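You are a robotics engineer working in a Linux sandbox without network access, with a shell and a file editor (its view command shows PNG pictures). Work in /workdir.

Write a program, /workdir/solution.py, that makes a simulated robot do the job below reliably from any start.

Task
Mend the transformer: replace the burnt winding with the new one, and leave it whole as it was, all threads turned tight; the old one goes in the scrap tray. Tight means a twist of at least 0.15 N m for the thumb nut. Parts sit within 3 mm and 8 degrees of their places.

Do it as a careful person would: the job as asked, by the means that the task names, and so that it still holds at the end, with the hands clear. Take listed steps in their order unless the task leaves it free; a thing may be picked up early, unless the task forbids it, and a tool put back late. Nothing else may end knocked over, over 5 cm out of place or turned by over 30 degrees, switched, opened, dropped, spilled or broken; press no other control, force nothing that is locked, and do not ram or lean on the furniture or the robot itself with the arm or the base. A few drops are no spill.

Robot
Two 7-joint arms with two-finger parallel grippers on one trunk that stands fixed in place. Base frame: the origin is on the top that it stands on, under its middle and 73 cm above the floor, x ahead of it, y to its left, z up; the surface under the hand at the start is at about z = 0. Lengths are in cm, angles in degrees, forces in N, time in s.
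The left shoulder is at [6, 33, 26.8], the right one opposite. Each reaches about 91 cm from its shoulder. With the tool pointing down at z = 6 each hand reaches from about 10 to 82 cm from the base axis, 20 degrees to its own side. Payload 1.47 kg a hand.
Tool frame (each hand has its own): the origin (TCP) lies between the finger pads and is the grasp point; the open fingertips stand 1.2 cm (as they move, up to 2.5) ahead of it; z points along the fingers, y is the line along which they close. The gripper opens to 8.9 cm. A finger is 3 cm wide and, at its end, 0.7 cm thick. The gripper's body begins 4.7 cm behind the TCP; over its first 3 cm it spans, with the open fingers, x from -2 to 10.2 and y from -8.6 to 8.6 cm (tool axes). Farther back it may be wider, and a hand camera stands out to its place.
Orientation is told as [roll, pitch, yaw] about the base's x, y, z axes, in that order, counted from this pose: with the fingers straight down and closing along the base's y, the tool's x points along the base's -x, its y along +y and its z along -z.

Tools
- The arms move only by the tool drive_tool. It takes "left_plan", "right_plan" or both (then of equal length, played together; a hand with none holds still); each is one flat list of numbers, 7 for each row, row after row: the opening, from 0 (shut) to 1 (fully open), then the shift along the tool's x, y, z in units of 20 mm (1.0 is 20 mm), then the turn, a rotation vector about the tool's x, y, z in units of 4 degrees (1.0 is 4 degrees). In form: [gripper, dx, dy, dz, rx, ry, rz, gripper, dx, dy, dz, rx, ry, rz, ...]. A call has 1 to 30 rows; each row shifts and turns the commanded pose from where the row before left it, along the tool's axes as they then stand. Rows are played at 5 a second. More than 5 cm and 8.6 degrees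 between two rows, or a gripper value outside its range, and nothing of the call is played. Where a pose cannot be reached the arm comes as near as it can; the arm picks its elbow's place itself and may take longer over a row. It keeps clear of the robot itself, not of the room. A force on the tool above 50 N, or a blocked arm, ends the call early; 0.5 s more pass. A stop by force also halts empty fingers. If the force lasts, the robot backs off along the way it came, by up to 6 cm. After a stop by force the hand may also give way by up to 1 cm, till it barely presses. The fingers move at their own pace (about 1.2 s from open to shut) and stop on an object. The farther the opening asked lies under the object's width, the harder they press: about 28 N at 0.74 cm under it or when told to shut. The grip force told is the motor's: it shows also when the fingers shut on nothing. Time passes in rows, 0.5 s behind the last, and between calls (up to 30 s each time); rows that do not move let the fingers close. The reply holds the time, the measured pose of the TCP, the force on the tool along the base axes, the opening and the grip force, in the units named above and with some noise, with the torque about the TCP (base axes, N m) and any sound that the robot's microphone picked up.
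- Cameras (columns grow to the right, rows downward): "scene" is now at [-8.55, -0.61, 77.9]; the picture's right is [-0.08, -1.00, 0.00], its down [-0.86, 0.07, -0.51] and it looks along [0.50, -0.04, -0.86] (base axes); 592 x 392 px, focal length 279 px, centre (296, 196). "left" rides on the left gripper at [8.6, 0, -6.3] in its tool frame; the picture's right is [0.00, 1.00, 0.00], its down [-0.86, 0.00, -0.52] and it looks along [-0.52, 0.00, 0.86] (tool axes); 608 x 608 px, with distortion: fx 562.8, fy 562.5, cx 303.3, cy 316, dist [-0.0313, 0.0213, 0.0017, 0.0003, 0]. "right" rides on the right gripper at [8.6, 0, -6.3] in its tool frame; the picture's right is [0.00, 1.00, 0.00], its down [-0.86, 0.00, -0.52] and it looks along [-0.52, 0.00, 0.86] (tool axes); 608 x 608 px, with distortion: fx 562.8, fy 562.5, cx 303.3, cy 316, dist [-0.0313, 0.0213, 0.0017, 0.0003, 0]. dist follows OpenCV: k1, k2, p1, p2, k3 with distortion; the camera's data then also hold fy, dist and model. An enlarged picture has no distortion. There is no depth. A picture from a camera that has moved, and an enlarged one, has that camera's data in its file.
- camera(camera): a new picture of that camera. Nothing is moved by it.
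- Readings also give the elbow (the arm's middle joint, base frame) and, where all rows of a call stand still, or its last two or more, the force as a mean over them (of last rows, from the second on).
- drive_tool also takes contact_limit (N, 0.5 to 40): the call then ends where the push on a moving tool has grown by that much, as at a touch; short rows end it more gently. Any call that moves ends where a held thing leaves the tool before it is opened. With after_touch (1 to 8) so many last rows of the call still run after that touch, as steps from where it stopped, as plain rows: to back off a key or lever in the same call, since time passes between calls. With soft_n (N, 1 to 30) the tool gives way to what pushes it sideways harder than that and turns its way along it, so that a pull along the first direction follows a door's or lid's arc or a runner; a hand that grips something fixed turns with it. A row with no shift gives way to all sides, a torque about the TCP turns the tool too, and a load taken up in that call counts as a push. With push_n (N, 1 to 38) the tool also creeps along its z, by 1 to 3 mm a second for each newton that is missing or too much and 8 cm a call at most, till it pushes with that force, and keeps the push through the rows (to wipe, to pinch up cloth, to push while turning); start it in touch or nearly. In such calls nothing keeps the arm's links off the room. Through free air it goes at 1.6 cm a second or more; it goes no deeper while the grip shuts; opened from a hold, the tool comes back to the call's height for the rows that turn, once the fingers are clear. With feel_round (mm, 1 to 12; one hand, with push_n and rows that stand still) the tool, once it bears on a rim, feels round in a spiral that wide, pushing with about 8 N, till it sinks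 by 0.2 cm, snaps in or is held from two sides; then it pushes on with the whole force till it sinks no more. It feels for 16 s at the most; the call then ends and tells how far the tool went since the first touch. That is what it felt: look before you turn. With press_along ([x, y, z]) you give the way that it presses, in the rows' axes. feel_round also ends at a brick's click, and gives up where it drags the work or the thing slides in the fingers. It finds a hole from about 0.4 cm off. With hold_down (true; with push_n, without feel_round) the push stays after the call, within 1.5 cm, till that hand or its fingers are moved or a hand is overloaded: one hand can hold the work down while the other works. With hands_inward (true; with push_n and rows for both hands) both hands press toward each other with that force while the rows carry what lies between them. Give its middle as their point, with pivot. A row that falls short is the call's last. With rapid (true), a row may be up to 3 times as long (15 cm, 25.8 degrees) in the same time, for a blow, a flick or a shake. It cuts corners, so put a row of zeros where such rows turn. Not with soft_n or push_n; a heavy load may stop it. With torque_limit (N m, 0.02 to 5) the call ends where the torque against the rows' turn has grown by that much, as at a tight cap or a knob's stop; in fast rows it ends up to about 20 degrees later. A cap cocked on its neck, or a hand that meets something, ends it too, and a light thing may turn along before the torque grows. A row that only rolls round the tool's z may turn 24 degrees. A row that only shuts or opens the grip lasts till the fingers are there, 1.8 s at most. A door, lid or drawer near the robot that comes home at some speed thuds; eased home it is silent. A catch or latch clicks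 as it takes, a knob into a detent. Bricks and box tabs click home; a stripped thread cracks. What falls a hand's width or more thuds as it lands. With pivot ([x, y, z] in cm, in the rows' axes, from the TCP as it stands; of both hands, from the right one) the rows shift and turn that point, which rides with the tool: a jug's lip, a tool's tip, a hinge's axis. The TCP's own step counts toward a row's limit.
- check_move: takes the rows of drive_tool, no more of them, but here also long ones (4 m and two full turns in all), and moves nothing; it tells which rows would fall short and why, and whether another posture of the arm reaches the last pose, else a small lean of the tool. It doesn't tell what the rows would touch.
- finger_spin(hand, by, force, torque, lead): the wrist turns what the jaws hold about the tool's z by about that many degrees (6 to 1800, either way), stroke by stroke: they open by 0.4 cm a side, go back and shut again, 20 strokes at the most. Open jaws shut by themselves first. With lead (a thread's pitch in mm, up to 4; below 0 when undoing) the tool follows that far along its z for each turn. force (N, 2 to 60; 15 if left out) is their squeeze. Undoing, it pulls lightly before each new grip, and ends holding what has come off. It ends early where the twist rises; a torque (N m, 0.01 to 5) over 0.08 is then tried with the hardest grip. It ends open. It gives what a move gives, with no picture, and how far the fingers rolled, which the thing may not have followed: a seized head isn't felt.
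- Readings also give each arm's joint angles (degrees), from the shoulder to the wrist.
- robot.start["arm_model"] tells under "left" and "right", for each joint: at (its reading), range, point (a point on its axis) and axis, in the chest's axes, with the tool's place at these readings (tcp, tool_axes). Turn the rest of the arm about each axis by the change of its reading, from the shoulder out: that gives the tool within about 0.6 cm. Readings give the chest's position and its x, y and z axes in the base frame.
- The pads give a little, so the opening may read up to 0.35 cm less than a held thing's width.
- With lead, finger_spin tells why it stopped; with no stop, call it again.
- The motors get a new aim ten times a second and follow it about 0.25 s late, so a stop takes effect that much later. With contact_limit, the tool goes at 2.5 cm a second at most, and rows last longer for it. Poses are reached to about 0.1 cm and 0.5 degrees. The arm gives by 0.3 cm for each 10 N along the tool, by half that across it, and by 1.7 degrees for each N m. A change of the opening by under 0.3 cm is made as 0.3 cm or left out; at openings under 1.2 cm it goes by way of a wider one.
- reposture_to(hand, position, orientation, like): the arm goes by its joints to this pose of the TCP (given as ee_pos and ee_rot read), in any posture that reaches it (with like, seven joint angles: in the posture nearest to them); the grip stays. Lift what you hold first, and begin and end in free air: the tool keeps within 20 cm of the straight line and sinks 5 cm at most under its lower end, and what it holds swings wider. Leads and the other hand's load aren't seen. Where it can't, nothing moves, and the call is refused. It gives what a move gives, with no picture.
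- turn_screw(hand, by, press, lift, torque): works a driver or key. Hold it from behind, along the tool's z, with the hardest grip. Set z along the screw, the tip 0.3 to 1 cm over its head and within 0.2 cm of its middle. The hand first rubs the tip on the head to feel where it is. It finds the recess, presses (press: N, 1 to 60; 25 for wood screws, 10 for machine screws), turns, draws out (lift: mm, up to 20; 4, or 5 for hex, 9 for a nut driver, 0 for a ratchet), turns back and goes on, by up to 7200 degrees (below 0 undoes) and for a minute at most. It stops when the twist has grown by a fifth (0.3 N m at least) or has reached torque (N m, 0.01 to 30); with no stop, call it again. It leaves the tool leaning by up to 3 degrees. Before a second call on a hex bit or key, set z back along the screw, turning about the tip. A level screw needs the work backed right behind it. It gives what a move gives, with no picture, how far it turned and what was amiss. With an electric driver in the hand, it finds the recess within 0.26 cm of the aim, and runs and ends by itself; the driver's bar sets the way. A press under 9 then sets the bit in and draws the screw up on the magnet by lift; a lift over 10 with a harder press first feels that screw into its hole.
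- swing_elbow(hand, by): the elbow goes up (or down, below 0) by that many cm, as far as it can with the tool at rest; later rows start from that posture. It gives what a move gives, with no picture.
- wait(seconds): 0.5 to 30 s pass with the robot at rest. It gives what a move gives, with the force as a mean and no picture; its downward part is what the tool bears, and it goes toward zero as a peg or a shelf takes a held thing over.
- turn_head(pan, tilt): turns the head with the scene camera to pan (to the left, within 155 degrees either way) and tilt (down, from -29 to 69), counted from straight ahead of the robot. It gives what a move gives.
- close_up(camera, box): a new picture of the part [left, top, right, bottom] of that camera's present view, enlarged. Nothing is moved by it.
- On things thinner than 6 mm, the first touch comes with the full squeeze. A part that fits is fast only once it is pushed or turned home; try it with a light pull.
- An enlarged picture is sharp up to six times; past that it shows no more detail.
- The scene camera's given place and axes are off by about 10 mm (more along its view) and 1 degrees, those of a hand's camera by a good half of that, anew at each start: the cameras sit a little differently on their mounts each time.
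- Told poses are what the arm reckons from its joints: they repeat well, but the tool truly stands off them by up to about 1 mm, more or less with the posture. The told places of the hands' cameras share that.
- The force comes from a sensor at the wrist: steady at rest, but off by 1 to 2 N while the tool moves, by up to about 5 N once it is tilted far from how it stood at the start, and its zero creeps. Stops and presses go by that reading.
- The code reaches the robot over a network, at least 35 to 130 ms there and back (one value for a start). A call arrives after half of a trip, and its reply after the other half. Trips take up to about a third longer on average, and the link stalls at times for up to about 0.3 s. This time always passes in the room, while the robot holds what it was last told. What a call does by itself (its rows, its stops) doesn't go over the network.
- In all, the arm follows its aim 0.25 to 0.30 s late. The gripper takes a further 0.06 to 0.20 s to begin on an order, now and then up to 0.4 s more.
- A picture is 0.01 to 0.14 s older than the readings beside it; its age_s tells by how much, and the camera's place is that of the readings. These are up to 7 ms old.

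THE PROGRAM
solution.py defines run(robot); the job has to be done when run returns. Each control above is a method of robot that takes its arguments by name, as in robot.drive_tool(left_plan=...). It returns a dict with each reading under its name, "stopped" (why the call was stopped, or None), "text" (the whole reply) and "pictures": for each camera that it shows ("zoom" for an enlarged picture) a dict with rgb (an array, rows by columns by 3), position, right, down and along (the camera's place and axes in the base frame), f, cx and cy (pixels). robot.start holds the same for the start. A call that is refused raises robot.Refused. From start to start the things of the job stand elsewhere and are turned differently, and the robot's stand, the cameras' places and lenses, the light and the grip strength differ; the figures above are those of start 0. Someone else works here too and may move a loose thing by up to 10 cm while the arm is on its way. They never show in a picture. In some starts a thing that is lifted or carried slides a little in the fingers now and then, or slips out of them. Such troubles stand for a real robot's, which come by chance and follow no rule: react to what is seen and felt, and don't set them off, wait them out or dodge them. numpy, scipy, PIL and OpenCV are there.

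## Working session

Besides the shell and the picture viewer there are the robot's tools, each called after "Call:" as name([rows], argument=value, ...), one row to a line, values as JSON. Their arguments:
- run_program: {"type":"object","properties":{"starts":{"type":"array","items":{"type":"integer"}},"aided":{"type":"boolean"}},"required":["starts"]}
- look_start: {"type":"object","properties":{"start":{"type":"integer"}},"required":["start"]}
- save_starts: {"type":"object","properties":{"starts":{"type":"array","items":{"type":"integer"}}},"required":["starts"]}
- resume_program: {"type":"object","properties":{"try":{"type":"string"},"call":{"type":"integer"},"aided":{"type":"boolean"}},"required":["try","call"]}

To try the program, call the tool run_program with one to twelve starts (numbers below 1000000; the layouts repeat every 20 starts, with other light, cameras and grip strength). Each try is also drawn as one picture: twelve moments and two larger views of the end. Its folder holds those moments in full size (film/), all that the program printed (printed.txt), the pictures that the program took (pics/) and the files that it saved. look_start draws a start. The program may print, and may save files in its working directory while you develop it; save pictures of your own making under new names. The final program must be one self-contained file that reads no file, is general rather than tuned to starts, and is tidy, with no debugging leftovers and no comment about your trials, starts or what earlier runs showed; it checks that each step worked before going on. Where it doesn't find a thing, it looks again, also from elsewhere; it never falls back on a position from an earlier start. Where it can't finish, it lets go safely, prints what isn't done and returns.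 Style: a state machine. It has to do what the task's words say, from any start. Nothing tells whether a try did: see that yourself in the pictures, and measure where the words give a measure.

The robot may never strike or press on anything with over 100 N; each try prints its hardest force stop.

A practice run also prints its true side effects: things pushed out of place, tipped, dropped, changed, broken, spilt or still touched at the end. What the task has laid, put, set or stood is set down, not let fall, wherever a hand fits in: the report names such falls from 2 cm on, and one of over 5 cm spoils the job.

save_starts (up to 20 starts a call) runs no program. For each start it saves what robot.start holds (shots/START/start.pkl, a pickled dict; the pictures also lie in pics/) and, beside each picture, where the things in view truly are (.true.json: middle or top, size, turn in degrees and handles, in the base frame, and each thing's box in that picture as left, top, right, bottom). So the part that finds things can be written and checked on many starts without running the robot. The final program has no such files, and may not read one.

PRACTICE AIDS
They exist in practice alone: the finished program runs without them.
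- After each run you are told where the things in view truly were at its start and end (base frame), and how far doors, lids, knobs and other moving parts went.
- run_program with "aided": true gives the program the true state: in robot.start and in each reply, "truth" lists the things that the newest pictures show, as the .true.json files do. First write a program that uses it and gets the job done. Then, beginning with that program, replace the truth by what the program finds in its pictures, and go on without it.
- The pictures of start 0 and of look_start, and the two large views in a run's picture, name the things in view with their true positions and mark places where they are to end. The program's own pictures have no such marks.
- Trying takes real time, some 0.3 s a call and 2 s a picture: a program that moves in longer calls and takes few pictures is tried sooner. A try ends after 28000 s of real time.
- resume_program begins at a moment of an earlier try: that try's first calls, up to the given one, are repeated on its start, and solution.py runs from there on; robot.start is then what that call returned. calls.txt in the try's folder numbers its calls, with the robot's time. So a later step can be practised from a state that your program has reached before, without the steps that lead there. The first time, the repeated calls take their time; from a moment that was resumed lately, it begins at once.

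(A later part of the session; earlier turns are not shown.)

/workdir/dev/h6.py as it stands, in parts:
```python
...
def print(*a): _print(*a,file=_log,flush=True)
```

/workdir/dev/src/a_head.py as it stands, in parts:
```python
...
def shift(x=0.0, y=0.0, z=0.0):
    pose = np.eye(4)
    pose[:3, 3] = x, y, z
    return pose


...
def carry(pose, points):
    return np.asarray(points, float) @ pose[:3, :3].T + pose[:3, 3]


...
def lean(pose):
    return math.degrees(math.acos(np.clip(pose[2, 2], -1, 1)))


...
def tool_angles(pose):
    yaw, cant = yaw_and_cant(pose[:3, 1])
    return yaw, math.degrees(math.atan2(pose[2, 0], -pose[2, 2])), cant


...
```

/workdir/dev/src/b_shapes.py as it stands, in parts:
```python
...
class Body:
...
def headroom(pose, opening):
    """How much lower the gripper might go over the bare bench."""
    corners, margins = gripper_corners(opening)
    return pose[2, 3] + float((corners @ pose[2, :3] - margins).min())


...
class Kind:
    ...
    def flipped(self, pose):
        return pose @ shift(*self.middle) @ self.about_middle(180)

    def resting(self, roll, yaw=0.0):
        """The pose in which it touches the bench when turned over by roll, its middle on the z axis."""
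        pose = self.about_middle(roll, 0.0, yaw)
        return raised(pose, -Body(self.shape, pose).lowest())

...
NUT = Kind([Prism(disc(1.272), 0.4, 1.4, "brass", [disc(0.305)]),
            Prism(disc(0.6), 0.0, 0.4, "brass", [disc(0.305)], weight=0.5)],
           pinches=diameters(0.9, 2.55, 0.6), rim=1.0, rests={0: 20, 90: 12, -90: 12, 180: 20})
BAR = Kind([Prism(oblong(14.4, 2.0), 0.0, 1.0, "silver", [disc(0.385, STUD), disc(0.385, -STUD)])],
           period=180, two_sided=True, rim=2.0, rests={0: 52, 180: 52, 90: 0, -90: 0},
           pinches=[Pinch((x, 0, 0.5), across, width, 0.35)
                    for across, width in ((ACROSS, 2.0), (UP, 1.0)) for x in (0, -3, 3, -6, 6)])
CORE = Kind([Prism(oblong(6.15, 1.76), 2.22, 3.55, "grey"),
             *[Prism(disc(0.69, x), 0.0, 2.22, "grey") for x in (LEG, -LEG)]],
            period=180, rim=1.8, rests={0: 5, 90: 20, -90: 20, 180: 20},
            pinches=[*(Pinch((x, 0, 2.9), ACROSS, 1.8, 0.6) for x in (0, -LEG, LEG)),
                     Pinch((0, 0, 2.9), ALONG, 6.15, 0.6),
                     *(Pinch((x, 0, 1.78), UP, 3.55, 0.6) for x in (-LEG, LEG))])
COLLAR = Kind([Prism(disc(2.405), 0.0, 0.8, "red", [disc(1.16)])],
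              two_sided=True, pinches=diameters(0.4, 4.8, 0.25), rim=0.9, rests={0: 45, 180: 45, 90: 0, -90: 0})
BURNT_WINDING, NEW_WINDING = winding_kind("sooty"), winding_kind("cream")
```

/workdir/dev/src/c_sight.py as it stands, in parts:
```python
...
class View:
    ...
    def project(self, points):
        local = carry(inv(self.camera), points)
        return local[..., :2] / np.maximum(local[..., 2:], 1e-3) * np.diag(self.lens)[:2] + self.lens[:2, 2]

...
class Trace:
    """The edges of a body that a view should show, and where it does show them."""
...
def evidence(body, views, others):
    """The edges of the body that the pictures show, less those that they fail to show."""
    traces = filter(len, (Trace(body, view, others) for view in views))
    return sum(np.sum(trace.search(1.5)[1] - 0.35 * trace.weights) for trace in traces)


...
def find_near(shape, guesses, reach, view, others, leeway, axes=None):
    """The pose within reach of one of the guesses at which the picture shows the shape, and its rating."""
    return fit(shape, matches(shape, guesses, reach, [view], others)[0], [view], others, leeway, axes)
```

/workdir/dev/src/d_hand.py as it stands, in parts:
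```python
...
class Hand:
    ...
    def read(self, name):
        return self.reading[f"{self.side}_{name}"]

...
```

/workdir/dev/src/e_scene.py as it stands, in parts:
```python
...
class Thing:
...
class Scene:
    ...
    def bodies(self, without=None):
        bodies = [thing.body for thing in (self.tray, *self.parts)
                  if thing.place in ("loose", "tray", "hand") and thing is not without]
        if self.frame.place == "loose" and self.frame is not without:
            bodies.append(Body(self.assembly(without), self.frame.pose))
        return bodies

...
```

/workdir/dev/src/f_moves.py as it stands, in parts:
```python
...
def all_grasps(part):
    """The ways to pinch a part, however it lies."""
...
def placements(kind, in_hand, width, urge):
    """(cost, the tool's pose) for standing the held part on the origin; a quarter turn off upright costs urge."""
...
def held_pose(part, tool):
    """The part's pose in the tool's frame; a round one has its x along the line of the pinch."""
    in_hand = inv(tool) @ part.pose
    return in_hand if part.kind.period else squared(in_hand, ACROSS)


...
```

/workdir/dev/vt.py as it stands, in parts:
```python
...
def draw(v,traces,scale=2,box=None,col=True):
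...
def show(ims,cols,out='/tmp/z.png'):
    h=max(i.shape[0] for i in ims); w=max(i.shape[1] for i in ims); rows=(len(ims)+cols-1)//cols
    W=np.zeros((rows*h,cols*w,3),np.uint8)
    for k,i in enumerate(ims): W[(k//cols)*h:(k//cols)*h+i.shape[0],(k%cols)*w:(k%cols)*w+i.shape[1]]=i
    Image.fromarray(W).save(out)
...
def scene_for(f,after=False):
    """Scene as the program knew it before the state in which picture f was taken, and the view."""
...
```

View /workdir/runs/026_start14/film.png

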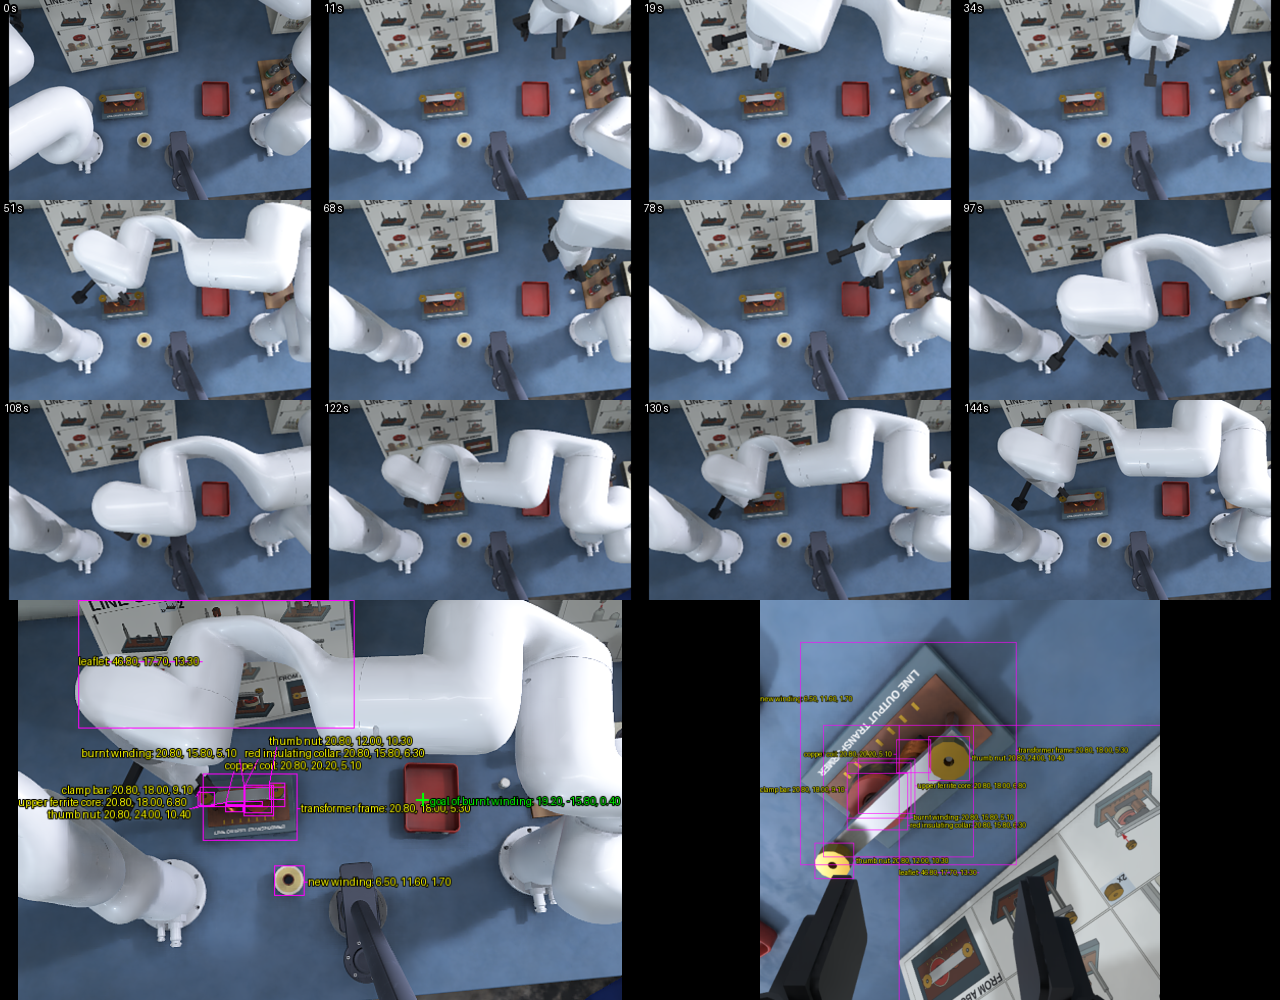

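```bash
cd /workdir && cat dev/dump.py dev/vt.py; ls runs/026_start16/v0[45]*; grep -h "# grip.*nut" runs/026_start{0,1,16}/log.txt | cut -c1-220
```

```text
import sys,pickle,numpy as np
from PIL import Image,ImageDraw
cols=int(sys.argv[1]); size=int(sys.argv[2]); fs=sys.argv[3:]
rows=(len(fs)+cols-1)//cols
im=Image.new('RGB',(cols*size,rows*size))
for i,f in enumerate(fs):
    d=pickle.load(open(f,'rb')); p=Image.fromarray(d['pic']['rgb']).resize((size,size))
    ImageDraw.Draw(p).text((3,3),f.split('/')[-1],fill=(255,255,0))
    im.paste(p,((i%cols)*size,(i//cols)*size))
im.save('/tmp/z.png')
# dev: vision test helpers
import sys,glob,pickle,os,time
exec(''.join(open(f).read() for f in sorted(glob.glob('/workdir/dev/src/[abce]*.py'))))
from PIL import Image,ImageDraw
def load(f,mount):
    d=pickle.load(open(f,'rb')); v=View(d['pic'],d['pose'],d['width'],mount); v.d=d; v.name=f; pic=d['pic']; v.u8=cv2.undistort(np.asarray(pic['rgb']),v.lens,np.asarray(pic.get('dist',[0.0]*5))); return v
def truth(v,name,k=0):
    c=[t for t in v.d['truth'] if t['name']==name]
    if len(c)>k:
        t=c[k]; return shift(*t['centre'])@turn(z=t['yaw'])@shift(z=-t['size'][2]/2)
SEATS={'burnt winding':(2.2,0,3.4),'collar':(2.2,0,5.9),'core':(0,0,5.0),'bar':(0,0,8.6),'nut':(6,0,9.6),'nut2':(-6,0,9.6),'new winding':(2.2,0,3.4)}
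KINDS={'burnt winding':BURNT_WINDING,'collar':COLLAR,'core':CORE,'bar':BAR,'nut':NUT,'nut2':NUT,'new winding':NEW_WINDING}
def whole(names=('burnt winding','collar','core','bar','nut','nut2')):
    return FRAME.shape+[p.moved(np.array(SEATS[n]),0.5) for n in names for p in KINDS[n].shape]
def draw(v,traces,scale=2,box=None,col=True):
    im=cv2.resize(((v.u8/255)**0.8*255).astype(np.uint8),None,fx=scale,fy=scale,interpolation=cv2.INTER_CUBIC)
    for t in traces:
        if not len(t): continue
        px,_=t.pixels(); off,m=t.search(1.5)
        for p,mm in zip(px,m/t.weights):
            cv2.circle(im,tuple(np.round(((p+0.5)*scale-0.5)*16).astype(int).tolist()),20,(0,255,0) if mm>0.4 else (255,0,255),-1,cv2.LINE_AA,4)
    if box is not None: im=im[int(box[1]*scale):int(box[3]*scale),int(box[0]*scale):int(box[2]*scale)]
    return im
def show(ims,cols,out='/tmp/z.png'):
    h=max(i.shape[0] for i in ims); w=max(i.shape[1] for i in ims); rows=(len(ims)+cols-1)//cols
    W=np.zeros((rows*h,cols*w,3),np.uint8)
    for k,i in enumerate(ims): W[(k//cols)*h:(k//cols)*h+i.shape[0],(k%cols)*w:(k%cols)*w+i.shape[1]]=i
    Image.fromarray(W).save(out)
np.set_printoptions(precision=3,suppress=True,linewidth=160)
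def scene_for(f,after=False):
    """Scene as the program knew it before the state in which picture f was taken, and the view."""
    d=pickle.load(open(f,'rb')); ss=sorted(glob.glob(os.path.dirname(f)+'/s*.pkl'))
    s=[x for x in ss if int(os.path.basename(x)[1:5])<d['call']][-1]; st=pickle.load(open(s,'rb'))
    S=Scene(); S.mount.pose,S.mount.bench=st['mount']; S.heights=st['heights'].astype(float); S.st=st; S.calibrated=st['things'][0][1]!='lost'
    v=load(f,S.mount)
    for t,(n,place,pose,thread,tight) in zip((S.frame,S.tray,*S.parts),st['things']):
        t.place,t.pose,t.thread,t.tight=place.replace('bench','loose'),pose,thread,tight
        if place=='hand': t.pose=v.tool@st['in_hand']
        if place=='frame' and S.frame.pose is not None: t.pose=S.seat(t)
    return S,v
def render(v,b,others):
    px=v.project(b.corners()); lo,hi=np.maximum(px.min(0),0),np.minimum(px.max(0),607)
    if (hi<=lo).any(): return None
    g=np.mgrid[lo[0]:hi[0]:30j,lo[1]:hi[1]:30j].reshape(2,-1).T
    back=inv(b.pose); eye=carry(back,v.camera[:3,3]); rays=v.rays(g)@back[:3,:3].T
    a=np.array([p.hit(eye,rays,-0.15) for p in b.shape]); o=np.array([p.hit(eye,rays,0.1) for p in b.shape])
    k=a.argmin(0); ok=np.isfinite(a.min(0))&(o.argmin(0)==k)
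    pts=carry(b.pose,eye+rays[ok]*a.min(0)[ok,None]); s=v.shows(pts,others,0.15)
    return g[ok][s],k[ok][s]
runs/026_start16/v040_insert.pkl
runs/026_start16/v041_insert.pkl
runs/026_start16/v042_insert.pkl
runs/026_start16/v043_pick.pkl
runs/026_start16/v044_insert.pkl
runs/026_start16/v045_insert.pkl
runs/026_start16/v046_insert.pkl
runs/026_start16/v047_pick.pkl
runs/026_start16/v048_insert.pkl
runs/026_start16/v049_insert.pkl
runs/026_start16/v050_pick.pkl
runs/026_start16/v051_search.pkl
runs/026_start16/v052_search.pkl
runs/026_start16/v053_search.pkl
runs/026_start16/v054_search.pkl
runs/026_start16/v055_pick.pkl
runs/026_start16/v056_set_down.pkl
runs/026_start16/v057_insert.pkl
runs/026_start16/v058_insert.pkl
runs/026_start16/v059_set_down.pkl
   # grip True [0.93, 0.68] in_hand [0.06,-0.07,2.69] tilt [0.37,-0.15] second thumb nut mid=[14.97,18.90,5.38] yaw=90.2 lean=0.6 TRUE [15.0, 19.0, 5.3] yaw=-75.0 tilt=0 err=[-0.03,-0.10,0.08]
   # grip True [0.95, 0.69] in_hand [-0.04,-0.07,2.73] tilt [0.95,-0.08] first thumb nut mid=[4.94,14.92,5.31] yaw=30.5 lean=1.1 TRUE [5.0, 15.0, 5.2] yaw=-134.0 tilt=0 err=[-0.06,-0.08,0.11]
   # grip True [0.91, 0.61] in_hand [0.05,-0.03,2.71] tilt [0.23,-0.11] first thumb nut mid=[15.66,-3.12,12.68] yaw=105.1 lean=0.4 TRUE [15.7, -3.1, 12.7] yaw=-68.0 tilt=1 err=[-0.04,-0.02,-0.02]
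   # grip True [0.91, 0.64] in_hand [0.11,-0.00,2.78] tilt [-0.30,-0.21] second thumb nut mid=[15.61,8.76,12.68] yaw=119.7 lean=0.5 TRUE [15.7, 8.8, 12.7] yaw=-35.0 tilt=1 err=[-0.09,-0.04,-0.02]
   # grip True [0.91, 0.69] in_hand [-0.11,-0.09,2.83] tilt [0.82,0.08] second thumb nut mid=[18.88,2.87,5.23] yaw=-14.5 lean=0.9 TRUE [19.0, 2.9, 5.2] yaw=-164.0 tilt=0 err=[-0.12,-0.03,0.03]
   # grip True [0.9, 0.66] in_hand [-0.05,-0.09,2.73] tilt [0.43,-0.24] first thumb nut mid=[18.86,-5.00,5.40] yaw=-14.7 lean=0.6 TRUE [19.0, -4.9, 5.4] yaw=-150.0 tilt=0 err=[-0.14,-0.10,0.00]
   # grip True [0.92, 0.65] in_hand [-0.08,-0.02,2.90] tilt [0.40,0.04] first thumb nut mid=[30.79,-3.11,12.48] yaw=89.8 lean=0.1 TRUE [30.8, -3.1, 12.5] yaw=-64.0 tilt=1 err=[-0.01,-0.01,-0.02]
   # grip True [0.9, 0.62] in_hand [0.06,-0.01,2.82] tilt [-0.23,-0.20] second thumb nut mid=[30.62,8.87,12.63] yaw=103.9 lean=0.3 TRUE [30.7, 8.9, 12.6] yaw=-56.0 tilt=1 err=[-0.08,-0.03,0.03]
   # grip True [0.93, 0.71] in_hand [0.10,-0.10,3.06] tilt [0.28,0.16] second thumb nut mid=[18.89,-6.90,5.06] yaw=-14.8 lean=0.6 TRUE [19.0, -7.0, 5.1] yaw=-151.0 tilt=0 err=[-0.11,0.10,-0.04]
   # grip True [0.91, 0.69] in_hand [0.02,-0.07,3.08] tilt [0.27,-0.16] first thumb nut mid=[18.93,1.12,5.06] yaw=-14.8 lean=0.2 TRUE [19.0, 1.0, 5.0] yaw=-150.0 tilt=0 err=[-0.07,0.12,0.06]
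   # grip True [0.66, 0.76] in_hand [-0.06,-0.12,3.06] tilt [0.46,0.06] first thumb nut mid=[32.86,13.06,4.86] yaw=-29.5 lean=0.3 TRUE [33.0, 13.0, 5.3] yaw=28.0 tilt=180 err=[-0.14,0.06,-0.44]
   # grip True [0.75, 0.67] in_hand [0.06,0.06,3.03] tilt [0.06,0.18] first thumb nut mid=[30.63,-12.63,12.67] yaw=74.9 lean=0.8 TRUE [30.7, -12.7, 13.1] yaw=132.0 tilt=179 err=[-0.07,0.07,-0.43]
   # grip True [0.78, 0.65] in_hand [0.04,0.02,3.07] tilt [0.17,0.34] first thumb nut mid=[30.79,-12.89,12.70] yaw=74.6 lean=0.2 TRUE [30.9, -12.9, 13.1] yaw=126.0 tilt=180 err=[-0.11,0.01,-0.40]
   # grip True [0.81, 0.69] in_hand [-0.05,-0.11,3.05] tilt [0.36,0.53] first thumb nut mid=[18.87,1.05,5.40] yaw=-30.2 lean=0.2 TRUE [19.0, 1.0, 5.8] yaw=21.0 tilt=180 err=[-0.13,0.05,-0.40]
   # grip True [0.78, 0.67] in_hand [0.02,0.02,3.36] tilt [0.52,0.18] first thumb nut mid=[30.68,-12.93,12.41] yaw=75.0 lean=0.4 TRUE [30.7, -13.0, 12.8] yaw=120.0 tilt=180 err=[-0.02,0.07,-0.39]
   # grip True [0.79, 0.7] in_hand [0.01,0.05,3.37] tilt [0.55,-0.01] first thumb nut mid=[30.76,-12.98,12.69] yaw=74.9 lean=0.2 TRUE [30.8, -13.0, 13.1] yaw=120.0 tilt=180 err=[-0.04,0.02,-0.41]
   # grip True [0.8, 0.69] in_hand [0.01,0.04,3.36] tilt [0.49,0.06] first thumb nut mid=[30.69,-12.96,12.68] yaw=74.9 lean=0.1 TRUE [30.7, -13.0, 13.1] yaw=120.0 tilt=180 err=[-0.01,0.04,-0.42]
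   # grip True [0.8, 0.7] in_hand [-0.08,-0.10,3.39] tilt [0.80,0.19] first thumb nut mid=[18.84,1.01,5.37] yaw=-30.1 lean=0.0 TRUE [18.9, 1.0, 5.8] yaw=15.0 tilt=180 err=[-0.06,0.01,-0.43]
   # grip True [0.81, 0.68] in_hand [-0.01,0.02,3.02] tilt [0.24,-0.14] first thumb nut mid=[30.76,-12.89,12.69] yaw=75.0 lean=0.3 TRUE [30.8, -12.9, 13.1] yaw=116.0 tilt=180 err=[-0.04,0.01,-0.41]
   # grip True [0.8, 0.7] in_hand [-0.02,0.01,3.03] tilt [0.19,-0.05] first thumb nut mid=[30.71,-12.91,12.70] yaw=74.7 lean=0.3 TRUE [30.8, -12.9, 13.1] yaw=117.0 tilt=179 err=[-0.09,-0.01,-0.40]
   # grip True [0.8, 0.69] in_hand [-0.08,-0.12,3.28] tilt [0.34,0.02] first thumb nut mid=[18.88,1.06,5.11] yaw=-30.0 lean=0.4 TRUE [19.0, 1.0, 5.5] yaw=14.0 tilt=180 err=[-0.12,0.06,-0.39]
   # grip True [0.79, 0.69] in_hand [0.03,0.02,2.98] tilt [0.16,0.03] first thumb nut mid=[30.64,-12.94,12.75] yaw=74.9 lean=0.3 TRUE [30.7, -13.0, 13.1] yaw=107.0 tilt=179 err=[-0.06,0.06,-0.35]
   # grip True [0.79, 0.68] in_hand [0.03,0.04,2.99] tilt [0.25,-0.07] first thumb nut mid=[30.79,-12.93,12.77] yaw=74.9 lean=0.3 TRUE [30.8, -13.0, 13.2] yaw=116.0 tilt=180 err=[-0.01,0.07,-0.43]
   # grip True [0.8, 0.7] in_hand [0.01,-0.10,3.02] tilt [0.45,0.01] first thumb nut mid=[18.93,1.00,5.33] yaw=-30.2 lean=0.1 TRUE [19.0, 1.0, 5.7] yaw=11.0 tilt=179 err=[-0.07,0.00,-0.37]
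   # grip True [0.77, 0.68] in_hand [-0.02,-0.08,2.99] tilt [0.19,-0.16] first thumb nut mid=[19.00,0.98,5.35] yaw=-15.0 lean=0.3 TRUE [19.1, 0.9, 5.7] yaw=16.0 tilt=179 err=[-0.10,0.08,-0.35]
```

```bash
cd /workdir && cat > /tmp/a.py <<'E'
exec(open('/workdir/dev/vt.py').read())
import glob
ims=[]
fs=['runs/026_start16/v056_set_down.pkl','runs/026_start16/v057_insert.pkl']+sorted(glob.glob('runs/026_start16/v02[0-1]_set_down.pkl'))[:1]
print(fs)
for f in fs:
    S,v=scene_for(f)
    nut=[p for p in S.parts if p.place=='hand'][0]
    box=None
    for start in (nut.pose,NUT.flipped(nut.pose)):
        pose,m=find_near(NUT.shape,[start],0.5,v,S.bodies(nut),(0.5, 0.03, 0.2, 0.5, 5.0, 0.5),v.tool)
        b=Body(NUT.shape,pose); c=v.project(carry(pose,NUT.middle))
        box=box or (c[0]-80,c[1]-80,c[0]+80,c[1]+80)
        print(lean(pose),m,evidence(b,[v],S.bodies(nut)))
        ims.append(draw(v,[Trace(b,v,S.bodies(nut))],3,box))
    ims.append(draw(v,[],3,box))
show(ims,3)
E
python3 /tmp/a.py
```

```text
['runs/026_start16/v056_set_down.pkl', 'runs/026_start16/v057_insert.pkl', 'runs/026_start16/v021_set_down.pkl']
179.41997895425706 0.6594377929365363 27.642444081655874
0.2707882222410117 0.7621531629352831 30.892944869070202
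0.8490529835440037 0.7527077042583823 30.78258389568564
179.29971282307466 0.6683166622572604 28.958811716820954
0.18116560953413294 0.9102998746576739 40.82851360384114
179.78297865164149 0.6947623855495008 31.487721965831845
```

View /tmp/z.png

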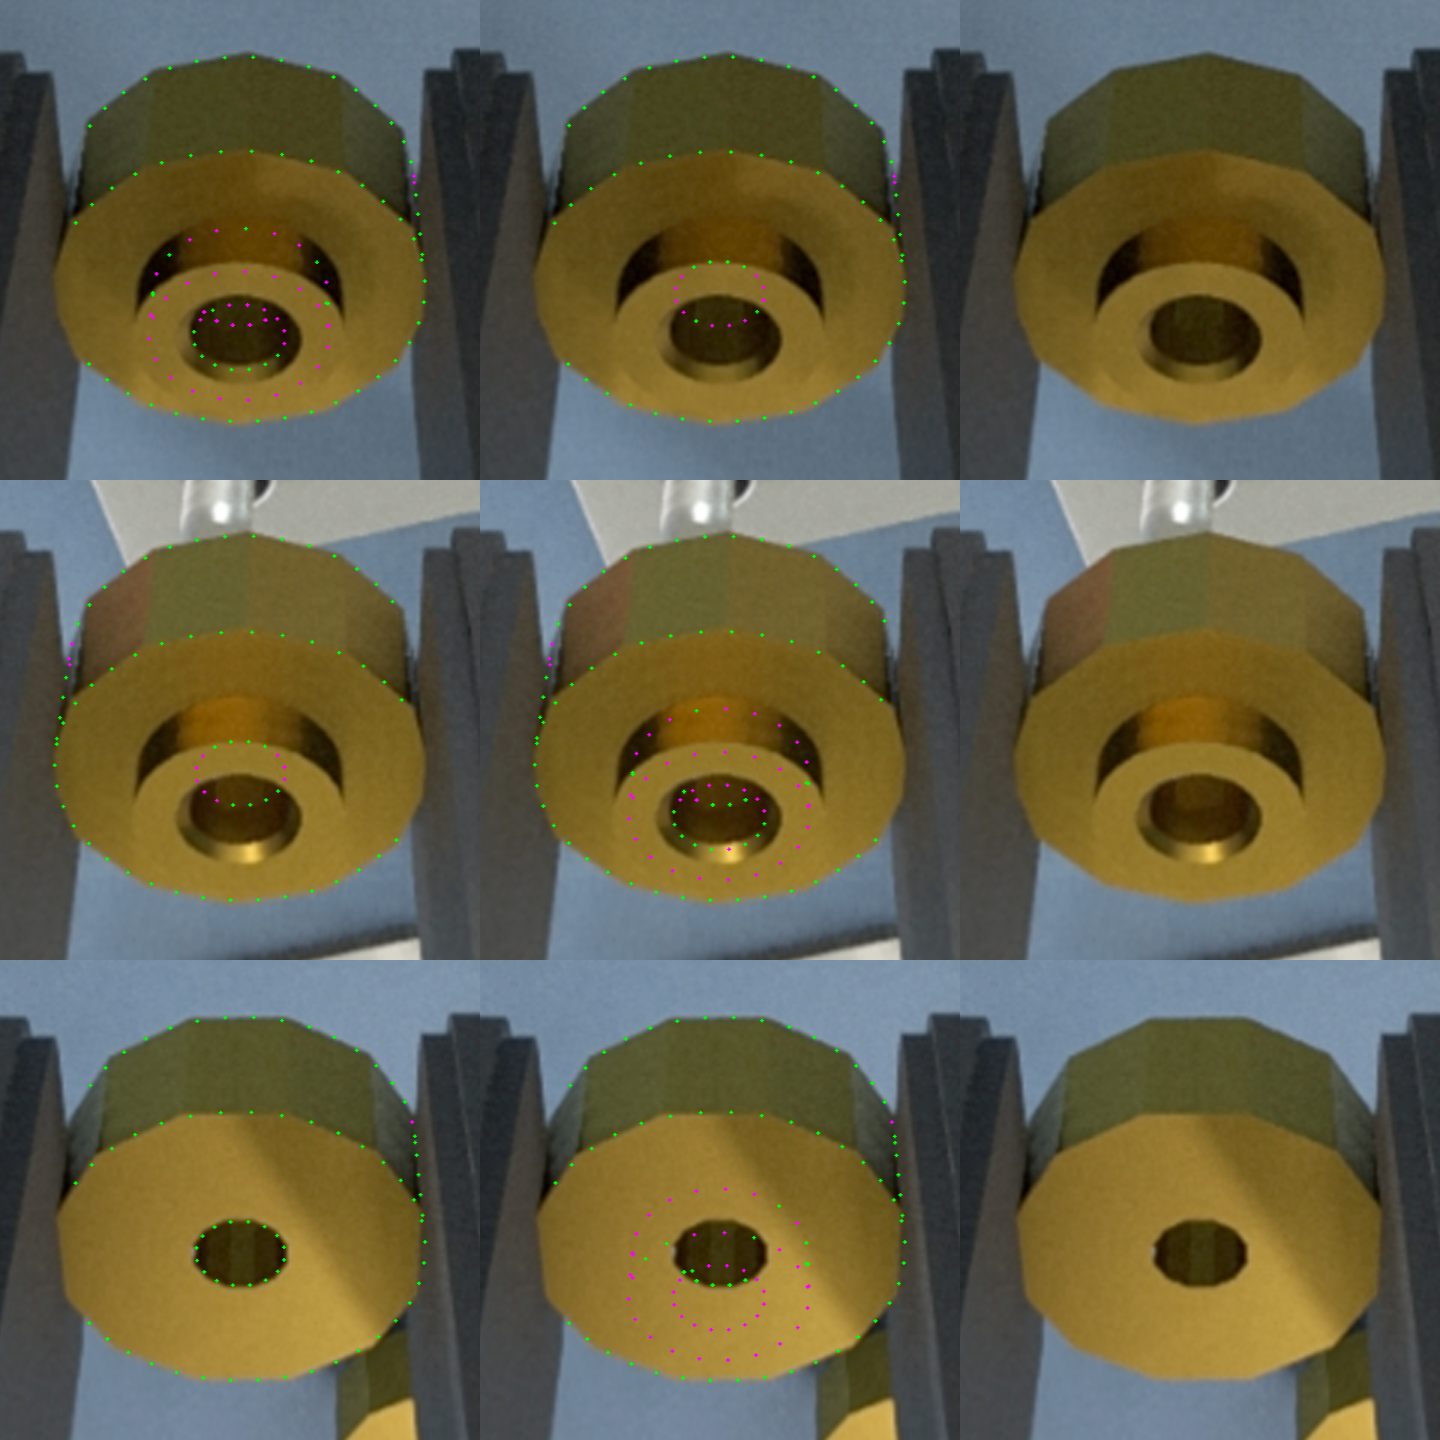

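```bash
cd /workdir && sed -i 's/Prism(disc(0.6), 0.0, 0.4, "brass", \[disc(0.305)\], weight=0.5)\]/Prism(disc(0.7), 0.0, 0.4, "brass", [disc(0.39)])]/' dev/src/b_shapes.py && grep -n 'disc(0.7), 0.0' dev/src/b_shapes.py && python3 /tmp/a.py
```

```text
227:            Prism(disc(0.7), 0.0, 0.4, "brass", [disc(0.39)])],
['runs/026_start16/v056_set_down.pkl', 'runs/026_start16/v057_insert.pkl', 'runs/026_start16/v021_set_down.pkl']
179.91946337761252 0.7563435736558506 49.6483167739125
0.2707882222410117 0.7621531629352831 30.892944869070202
0.8490529835440037 0.7527077042583823 30.78258389568564
179.18610857705065 0.7615715883737284 50.377281784510316
0.18116560953413294 0.9102998746576739 40.82851360384114
179.88316353054012 0.5581333231851378 26.599195217677636
```

View /tmp/z.png

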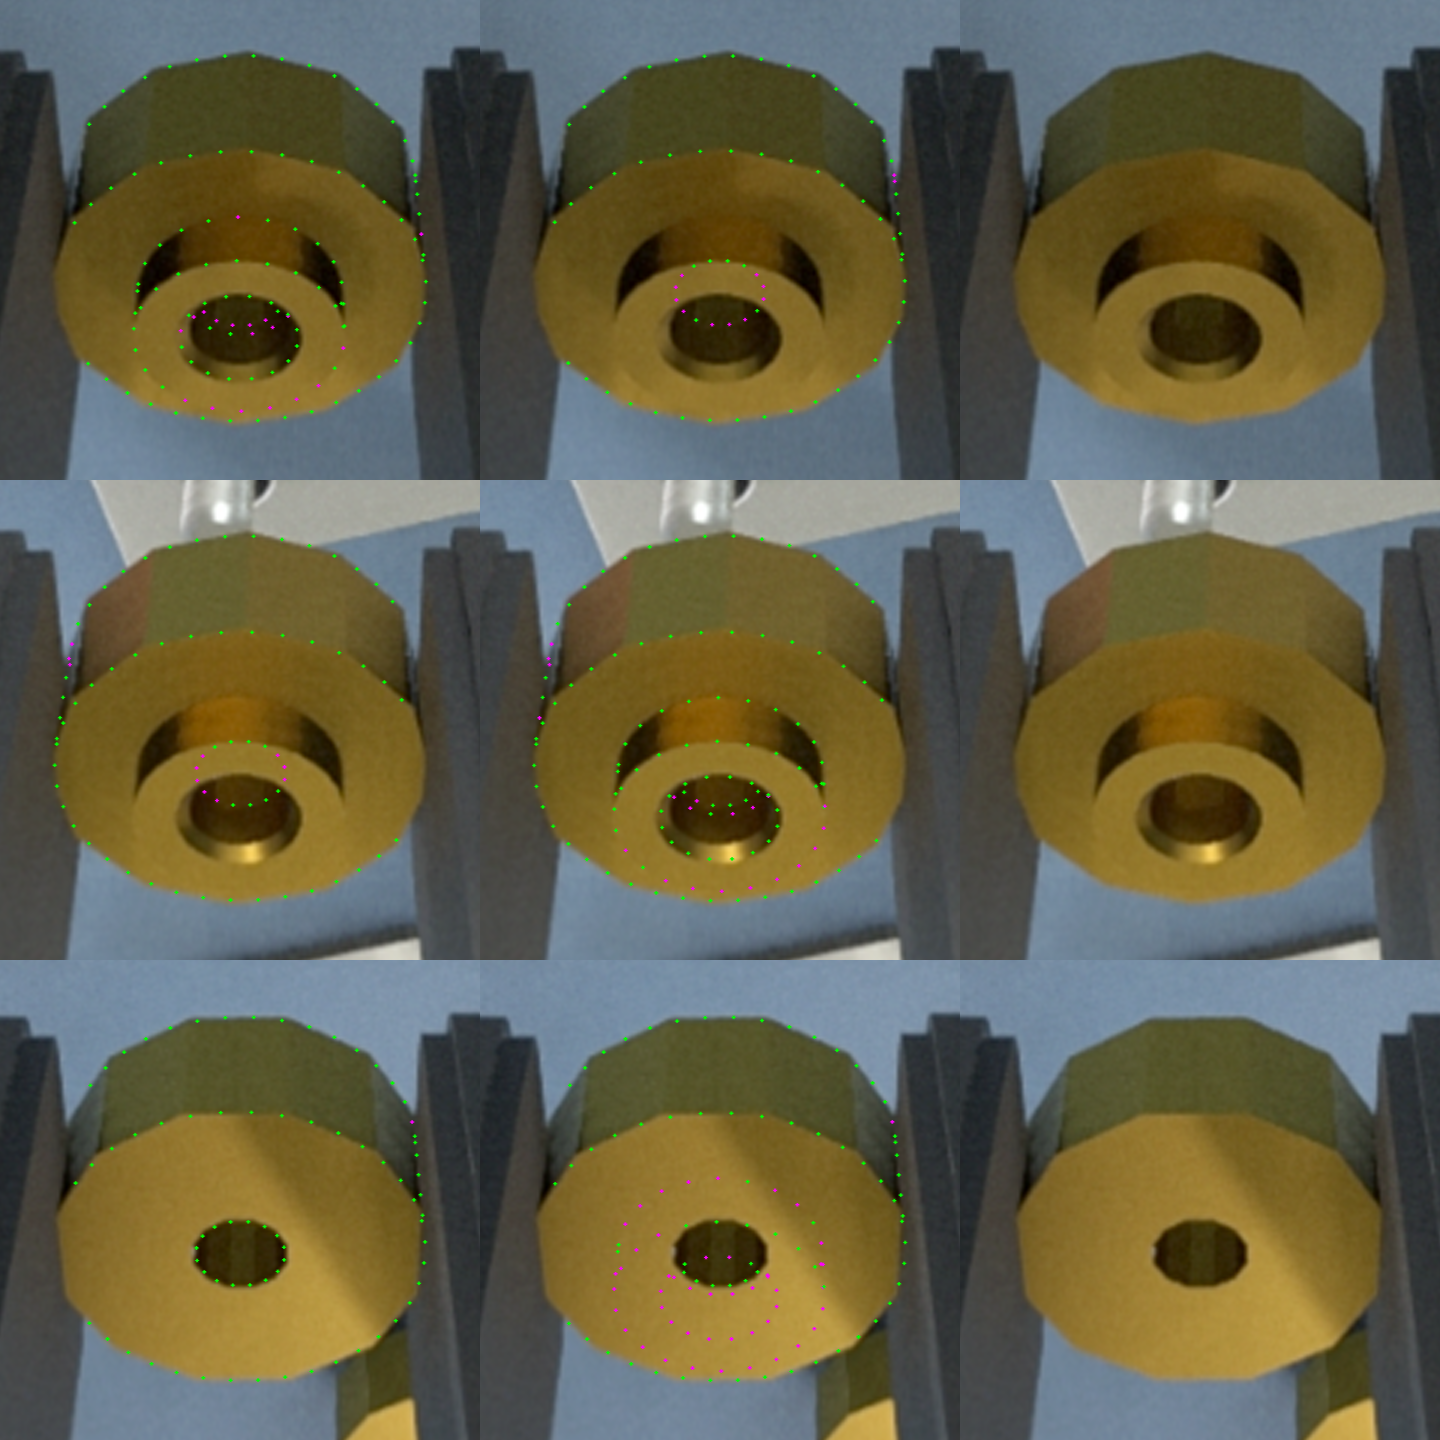

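```bash
cd /workdir && cat dev/t11.py; cat > /tmp/b.py <<'E'
import glob,time
exec(''.join(open(f).read() for f in sorted(glob.glob('/workdir/dev/src/*.py'))))
def table(kind,roll,n=6,urge=300):
    t=Thing('x',kind,'loose',(0,0,0),shift(30,0)@kind.resting(roll,0))
    out=[]
    for g in all_grasps(t):
        ways=sorted(placements(kind,held_pose(t,g.pose),g.width,urge),key=lambda w:w[0])
        out.append((g.cost+ways[0][0],g,ways[0]))
    out.sort(key=lambda o:o[0]); seen=set()
    print('roll',roll,len(out))
    for c,g,w in out:
        key=(round(tool_angles(g.pose)[1]),round(tool_angles(g.pose)[2]),g.width)
        if key in seen: continue
        seen.add(key)
        ih=held_pose(t,g.pose)
        print('  %.0f grasp %.0f'%(c,g.cost),np.round(tool_angles(g.pose)),'w',g.width,'mid',np.round(carry(ih,kind.middle),2),'-> %.0f'%w[0],np.round(tool_angles(w[1])),'lean %.0f'%lean(w[1]@ih),'head %.2f'%headroom(w[1],g.width))
        if len(seen)>=n: break
for name,k in (('nut',NUT),('core',CORE),('bar',BAR),('collar',COLLAR),('winding',NEW_WINDING)):
    print(name)
    for r in k.rests:
        if r>=0 and not (r==180 and k.two_sided): table(k,r,4)
E
python3 /tmp/b.py
```

```text
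exec(open('/workdir/dev/vt.py').read())
ims=[]
for g in ['025_start3/v*drop_first*','025_start4/v*drop_first*','025_start16/v*drop_second*','025_start7/v*drop_first*','025_start0/v*drop_second*']:
    grp=sorted(glob.glob('runs/'+g))[:4]; S,v=scene_for(grp[0]); views=[v]+[load(f,S.mount) for f in grp[1:]]
    t=[p for p in (S.tray,*S.parts) if p.place=='lost'][0]
    T=[c for v in views for c in v.d['truth'] if c['name']=='thumb nut' and c['centre'][2]<2 and (c['tilt']>90 or 'start0' in g)][0]
    out=[]
    for roll in (0,180):
        pose,m=fit(NUT.shape,shift(*T['centre'][:2])@NUT.resting(roll),views,S.bodies(t),(1,1,.03,.3,.3,5)); out.append(round(m,2))
        out.append([round(Trace(Body(NUT.shape,pose),v,[]).support(),2) for v in views])
    print(g,T['tilt'],out)
    for v in views:
        p=v.project(np.array(T['centre']))
        if v.within(p,30):
            ims.append(cv2.resize(v.u8[int(p[1])-30:int(p[1])+30,int(p[0])-30:int(p[0])+30],None,fx=3,fy=3,interpolation=cv2.INTER_CUBIC))
        else: ims.append(np.zeros((180,180,3),np.uint8))
show(ims,8)
nut
roll 0 4176
  28 grasp 19 [-90.  -0.   0.] w 2.55 mid [-0.   -0.    1.89] -> 9 [-90.  -0.  -0.] lean 0 head 0.22
  77 grasp 47 [-90. -10.   0.] w 2.55 mid [ 0.   -0.    2.14] -> 30 [-90. -10.   0.] lean 0 head 0.21
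  89 grasp 53 [-90.  15.   0.] w 2.55 mid [-0.   -0.    2.14] -> 36 [-90.  15.   0.] lean 0 head 0.09
  110 grasp 69 [-90. -20.   0.] w 2.55 mid [ 0.   -0.    2.27] -> 41 [-90. -20.   0.] lean 0 head 0.10
roll 90 972
  173 grasp 72 [ 90. -20.   0.] w 2.55 mid [-0.7  -0.    2.14] -> 100 [-90.  60.  -0.] lean 10 head 0.06
  184 grasp 54 [ 90. -10.   0.] w 2.55 mid [-0.7  -0.    1.89] -> 130 [-90.  60.  -0.] lean 20 head 0.01
  184 grasp 94 [-90.  60.   0.] w 2.55 mid [-0.7  -0.    1.89] -> 90 [-90. -10.  -0.] lean 20 head 0.03
  194 grasp 123 [ 90. -29.   0.] w 2.55 mid [-0.7  -0.    2.39] -> 71 [-90.  61.  -0.] lean 0 head 0.07
roll 180 1872
  488 grasp 112 [-90.  60.   0.] w 2.55 mid [-1.25 -0.    2.14] -> 375 [-90. -18.   0.] lean 102 head 0.09
  635 grasp 26 [-90.  -0.   0.] w 2.55 mid [ 0.   -0.    2.14] -> 609 [-90.  -0.   0.] lean 180 head 0.07
  701 grasp 71 [-90. -10.   0.] w 2.55 mid [ 0.7  -0.    2.27] -> 630 [-90. -10.   0.] lean 180 head 0.06
  713 grasp 77 [-90.  15.   0.] w 2.55 mid [-0.7  -0.    2.27] -> 636 [-90.  15.   0.] lean 180 head 0.00
core
roll 0 2560
  28 grasp 19 [-0. -0.  0.] w 1.8 mid [-0.    0.    1.91] -> 9 [-0. -0.  0.] lean 0 head 2.22
  28 grasp 19 [-90.  -0.   0.] w 6.15 mid [0.   0.   1.47] -> 9 [-90.  -0.  -0.] lean 0 head 2.22
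  70 grasp 40 [ -0. -10.   0.] w 1.8 mid [0.   0.   1.91] -> 30 [ -0. -10.   0.] lean 0 head 1.97
  70 grasp 40 [-90. -10.   0.] w 6.15 mid [0.   0.   1.47] -> 30 [-90. -10.  -0.] lean 0 head 1.97
roll 90 996
  151 grasp 80 [ 90. -29.   0.] w 6.15 mid [ 0.69 -0.    1.71] -> 71 [90. 61. -0.] lean 0 head 0.73
  155 grasp 105 [-90.  60.   0.] w 6.15 mid [-1.24 -0.    1.46] -> 50 [-90. -30.  -0.] lean 0 head 0.93
  328 grasp 19 [-90.  -0.   0.] w 6.15 mid [ 0.01 -0.    1.45] -> 309 [-90.  -0.  -0.] lean 90 head 0.20
  346 grasp 37 [-180.   -0.    0.] w 3.55 mid [2.2  1.11 1.83] -> 309 [-180.   -0.    0.] lean 90 head 0.20
roll 180 816
  502 grasp 112 [-90.  60.   0.] w 6.15 mid [-1.24 -0.    1.69] -> 390 [-90. -10.  -0.] lean 110 head 0.15
  534 grasp 104 [-90. -10.   0.] w 6.15 mid [-0.7  -0.    1.94] -> 430 [-90.  60.   0.] lean 110 head 0.23
  609 grasp 146 [-90.  45.   0.] w 6.15 mid [-1.24 -0.    1.94] -> 463 [-90. -25.  -0.] lean 110 head -0.28
  635 grasp 26 [-180.   -0.    0.] w 1.8 mid [0.   0.   2.14] -> 609 [-180.   -0.    0.] lean 180 head 0.22
bar
roll 0 780
  28 grasp 19 [-0. -0.  0.] w 2.0 mid [-0.    0.    2.15] -> 9 [-0. -0.  0.] lean 0 head 0.07
  90 grasp 60 [ -0. -10.   0.] w 2.0 mid [0.7  0.   2.28] -> 30 [ -0. -10.   0.] lean 0 head 0.06
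  102 grasp 66 [-0. 15.  0.] w 2.0 mid [-0.7   0.    2.28] -> 36 [-0. 15.  0.] lean 0 head 0.00
  117 grasp 76 [ -0. -20.   0.] w 2.0 mid [1.25 0.   2.15] -> 41 [ -0. -20.   0.] lean 0 head 0.01
roll 90 1580
  243 grasp 19 [-0. -0. -0.] w 1.0 mid [-0.    0.    2.14] -> 224 [-0. -0. 38.] lean 128 head -0.01
  306 grasp 60 [ -0. -10.  -0.] w 1.0 mid [0.7  0.   2.27] -> 246 [  0. -10.  38.] lean 128 head -0.02
  326 grasp 77 [-180.   15.    0.] w 1.0 mid [-1.25  0.    2.27] -> 249 [-180.   15.   38.] lean 52 head 0.05
  336 grasp 82 [-180.  -20.    0.] w 1.0 mid [1.25 0.   2.27] -> 254 [-180.  -20.   38.] lean 52 head 0.03
collar
roll 0 1488
  28 grasp 19 [-90.  -0.   0.] w 4.8 mid [-0.    0.    2.04] -> 9 [-90.  -0.  -0.] lean 0 head 0.07
  95 grasp 65 [-90. -10.   0.] w 4.8 mid [1.25 0.   2.04] -> 30 [-90. -10.   0.] lean 0 head 0.03
  107 grasp 71 [-90.  15.   0.] w 4.8 mid [-1.25  0.    2.04] -> 36 [-90.  15.   0.] lean 0 head 0.01
  119 grasp 78 [-90. -20.   0.] w 4.8 mid [1.25 0.   2.07] -> 41 [-90. -20.   0.] lean 0 head 0.03
roll 90 1860
  158 grasp 86 [-90. -29.   0.] w 4.8 mid [-1.25 -0.    2.07] -> 72 [-90.  61.   0.] lean 180 head -0.01
  174 grasp 80 [-90.  60.   0.] w 4.8 mid [-0.   -0.    2.04] -> 94 [-90.  -8.  -0.] lean 23 head 0.77
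  180 grasp 108 [-90. -29. -15.] w 4.8 mid [-1.25 -0.    2.07] -> 72 [-90.  61.   0.] lean 180 head -0.01
  180 grasp 108 [-90. -29.  15.] w 4.8 mid [-1.25  0.    2.07] -> 72 [-90.  61.   0.] lean 180 head -0.01
winding
roll 0 6480
  28 grasp 19 [-90.  -0.   0.] w 5.2 mid [ 0.   -0.    1.43] -> 9 [-90.  -0.  -0.] lean 0 head 0.82
  70 grasp 40 [-90. -10.   0.] w 5.2 mid [ 0.   -0.    1.43] -> 30 [-90. -10.   0.] lean 0 head 0.57
  82 grasp 46 [-90.  15.   0.] w 5.2 mid [ 0.   -0.    1.43] -> 36 [-90.  15.   0.] lean 0 head 0.46
  92 grasp 51 [-90. -20.   0.] w 5.2 mid [ 0.   -0.    1.43] -> 41 [-90. -20.   0.] lean 0 head 0.36
roll 90 2448
  130 grasp 80 [-90.  60.   0.] w 5.2 mid [-0.   -0.    1.43] -> 50 [-90. -30.  -0.] lean 0 head 0.18
  143 grasp 72 [-90. -29.   0.] w 5.2 mid [ 0.   -0.    1.88] -> 71 [-90.  61.   0.] lean 180 head 0.14
  156 grasp 51 [-90. -20.   0.] w 5.2 mid [ 0.   -0.    1.43] -> 105 [-90.  58.   0.] lean 168 head 0.10
  166 grasp 95 [-90. -29.  15.] w 5.2 mid [-0.   -0.    1.88] -> 71 [-90.  61.   0.] lean 180 head 0.14
```

```bash
cd /workdir && grep -v check_move runs/026_start16/log.txt | awk '/== set_down burnt/{n++} n==2' | head -14 | sed -E 's/ M=\[[^]]*\]//' | cut -c1-300; grep -B3 -A3 'fall short' runs/026_start14/log.txt | head -20 | cut -c1-500;  grep -c check_move runs/026_start{0,1,16}/log.txt; grep -h 'fall short' runs/026_start*/log.txt | awk '{print length($0), $0}' | sort -rn | head -3
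```

```text
== set_down burnt winding call=258 real=231
   # best 0.8s [21.04,-27.77,3.74] [161.51,-11.84,0.61] w 5.20 play 1.3 cost 71 wrist 38 room 1.61
266 D {right: 20} t=460.3 p=[20.93,-27.79,15.3] r=[0.5,-11.9,161.2] F=[-0.2,0.0,-1.2] w=5.11 g=26.7 J=[21,-58,-9,170,-2,78,36] 
267 camera v034_set_down
   # grip True [0.82] in_hand [-0.14,-0.08,3.34] tilt [0.23,0.06] burnt winding mid=[20.50,-27.58,13.72] yaw=-108.7 lean=12.1 TRUE [20.5, -27.6, 13.7] yaw=-165.0 tilt=12 err=[0.00,0.02,0.02]
   # confirm True [0.64] scrap tray mid=[19.42,-27.09,1.24] yaw=161.9 lean=0.6 TRUE [19.5, -27.1, 1.3] yaw=-19.0 tilt=0 err=[-0.08,0.01,-0.06]
268 D {right: 2} t=461.7 p=[21.24,-27.74,15.59] r=[0.4,-11.9,161.1] F=[-0.5,0.0,-1.3] w=5.11 g=26.6 J=[21,-57,-9,170,-2,78,36] 
269 D {right: 28, contact_limit: 3} t=467.9 p=[21.28,-27.68,3.88] r=[0.8,-11.6,161.6] F=[-0.2,0.1,0.7] w=5.11 g=27.0 J=[22,-35,-13,181,-3,43,32] stopped in row 28 (right hand): the force on the tool changed by as much as was asked; the commanded pose now lies on the row's line, as far along as the t
   # touch burnt winding above -0.12
270 D {right: 1} t=469.1 p=[21.27,-27.69,3.87] r=[0.8,-11.6,161.6] F=[-0.2,-0.1,-0.5] w=6.44 g=0.0 J=[22,-34,-13,181,-3,43,32] 
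271 D {right: 5} t=470.8 p=[22.47,-28.04,9.74] r=[0.7,-11.6,161.6] F=[-0.1,0.0,-0.5] w=6.44 g=0.1 J=[20,-46,-11,175,-3,61,33] 
272 D {right: 2} t=471.8 p=[22.47,-27.95,10.18] r=[0.7,-11.6,161.6] F=[-0.3,0.0,-0.7] w=6.44 g=0.1 J=[20,-47,-11,174,-3,62,33] 
== pick new winding call=272 real=240
   # best 0.1s [37.07,-23.10,3.13] [165.36,-0.00,0.00] w 5.20 play 1.3 cost 19 wrist 32 room 2.00
runs/026_start0/log.txt:68
runs/026_start1/log.txt:60
runs/026_start16/log.txt:99
256 220 check_move {right: 30}  right hand would fall short: row 14, 15, 16, 17, 18, 19, 20, 21, 22, 23, 24, 25, 26, 27, 28, 29, 30 (row 14: the arm would meet the robot's body; short by 1.5 cm and 8.0 degrees; another posture of the arm reaches the last pose)
256 217 check_move {right: 30}  right hand would fall short: row 14, 15, 16, 17, 18, 19, 20, 21, 22, 23, 24, 25, 26, 27, 28, 29, 30 (row 14: the arm would meet the robot's body; short by 1.4 cm and 7.0 degrees; another posture of the arm reaches the last pose)
256 216 check_move {right: 30}  right hand would fall short: row 14, 15, 16, 17, 18, 19, 20, 21, 22, 23, 24, 25, 26, 27, 28, 29, 30 (row 14: the arm would meet the robot's body; short by 1.0 cm and 6.0 degrees; another posture of the arm reaches the last pose)
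```

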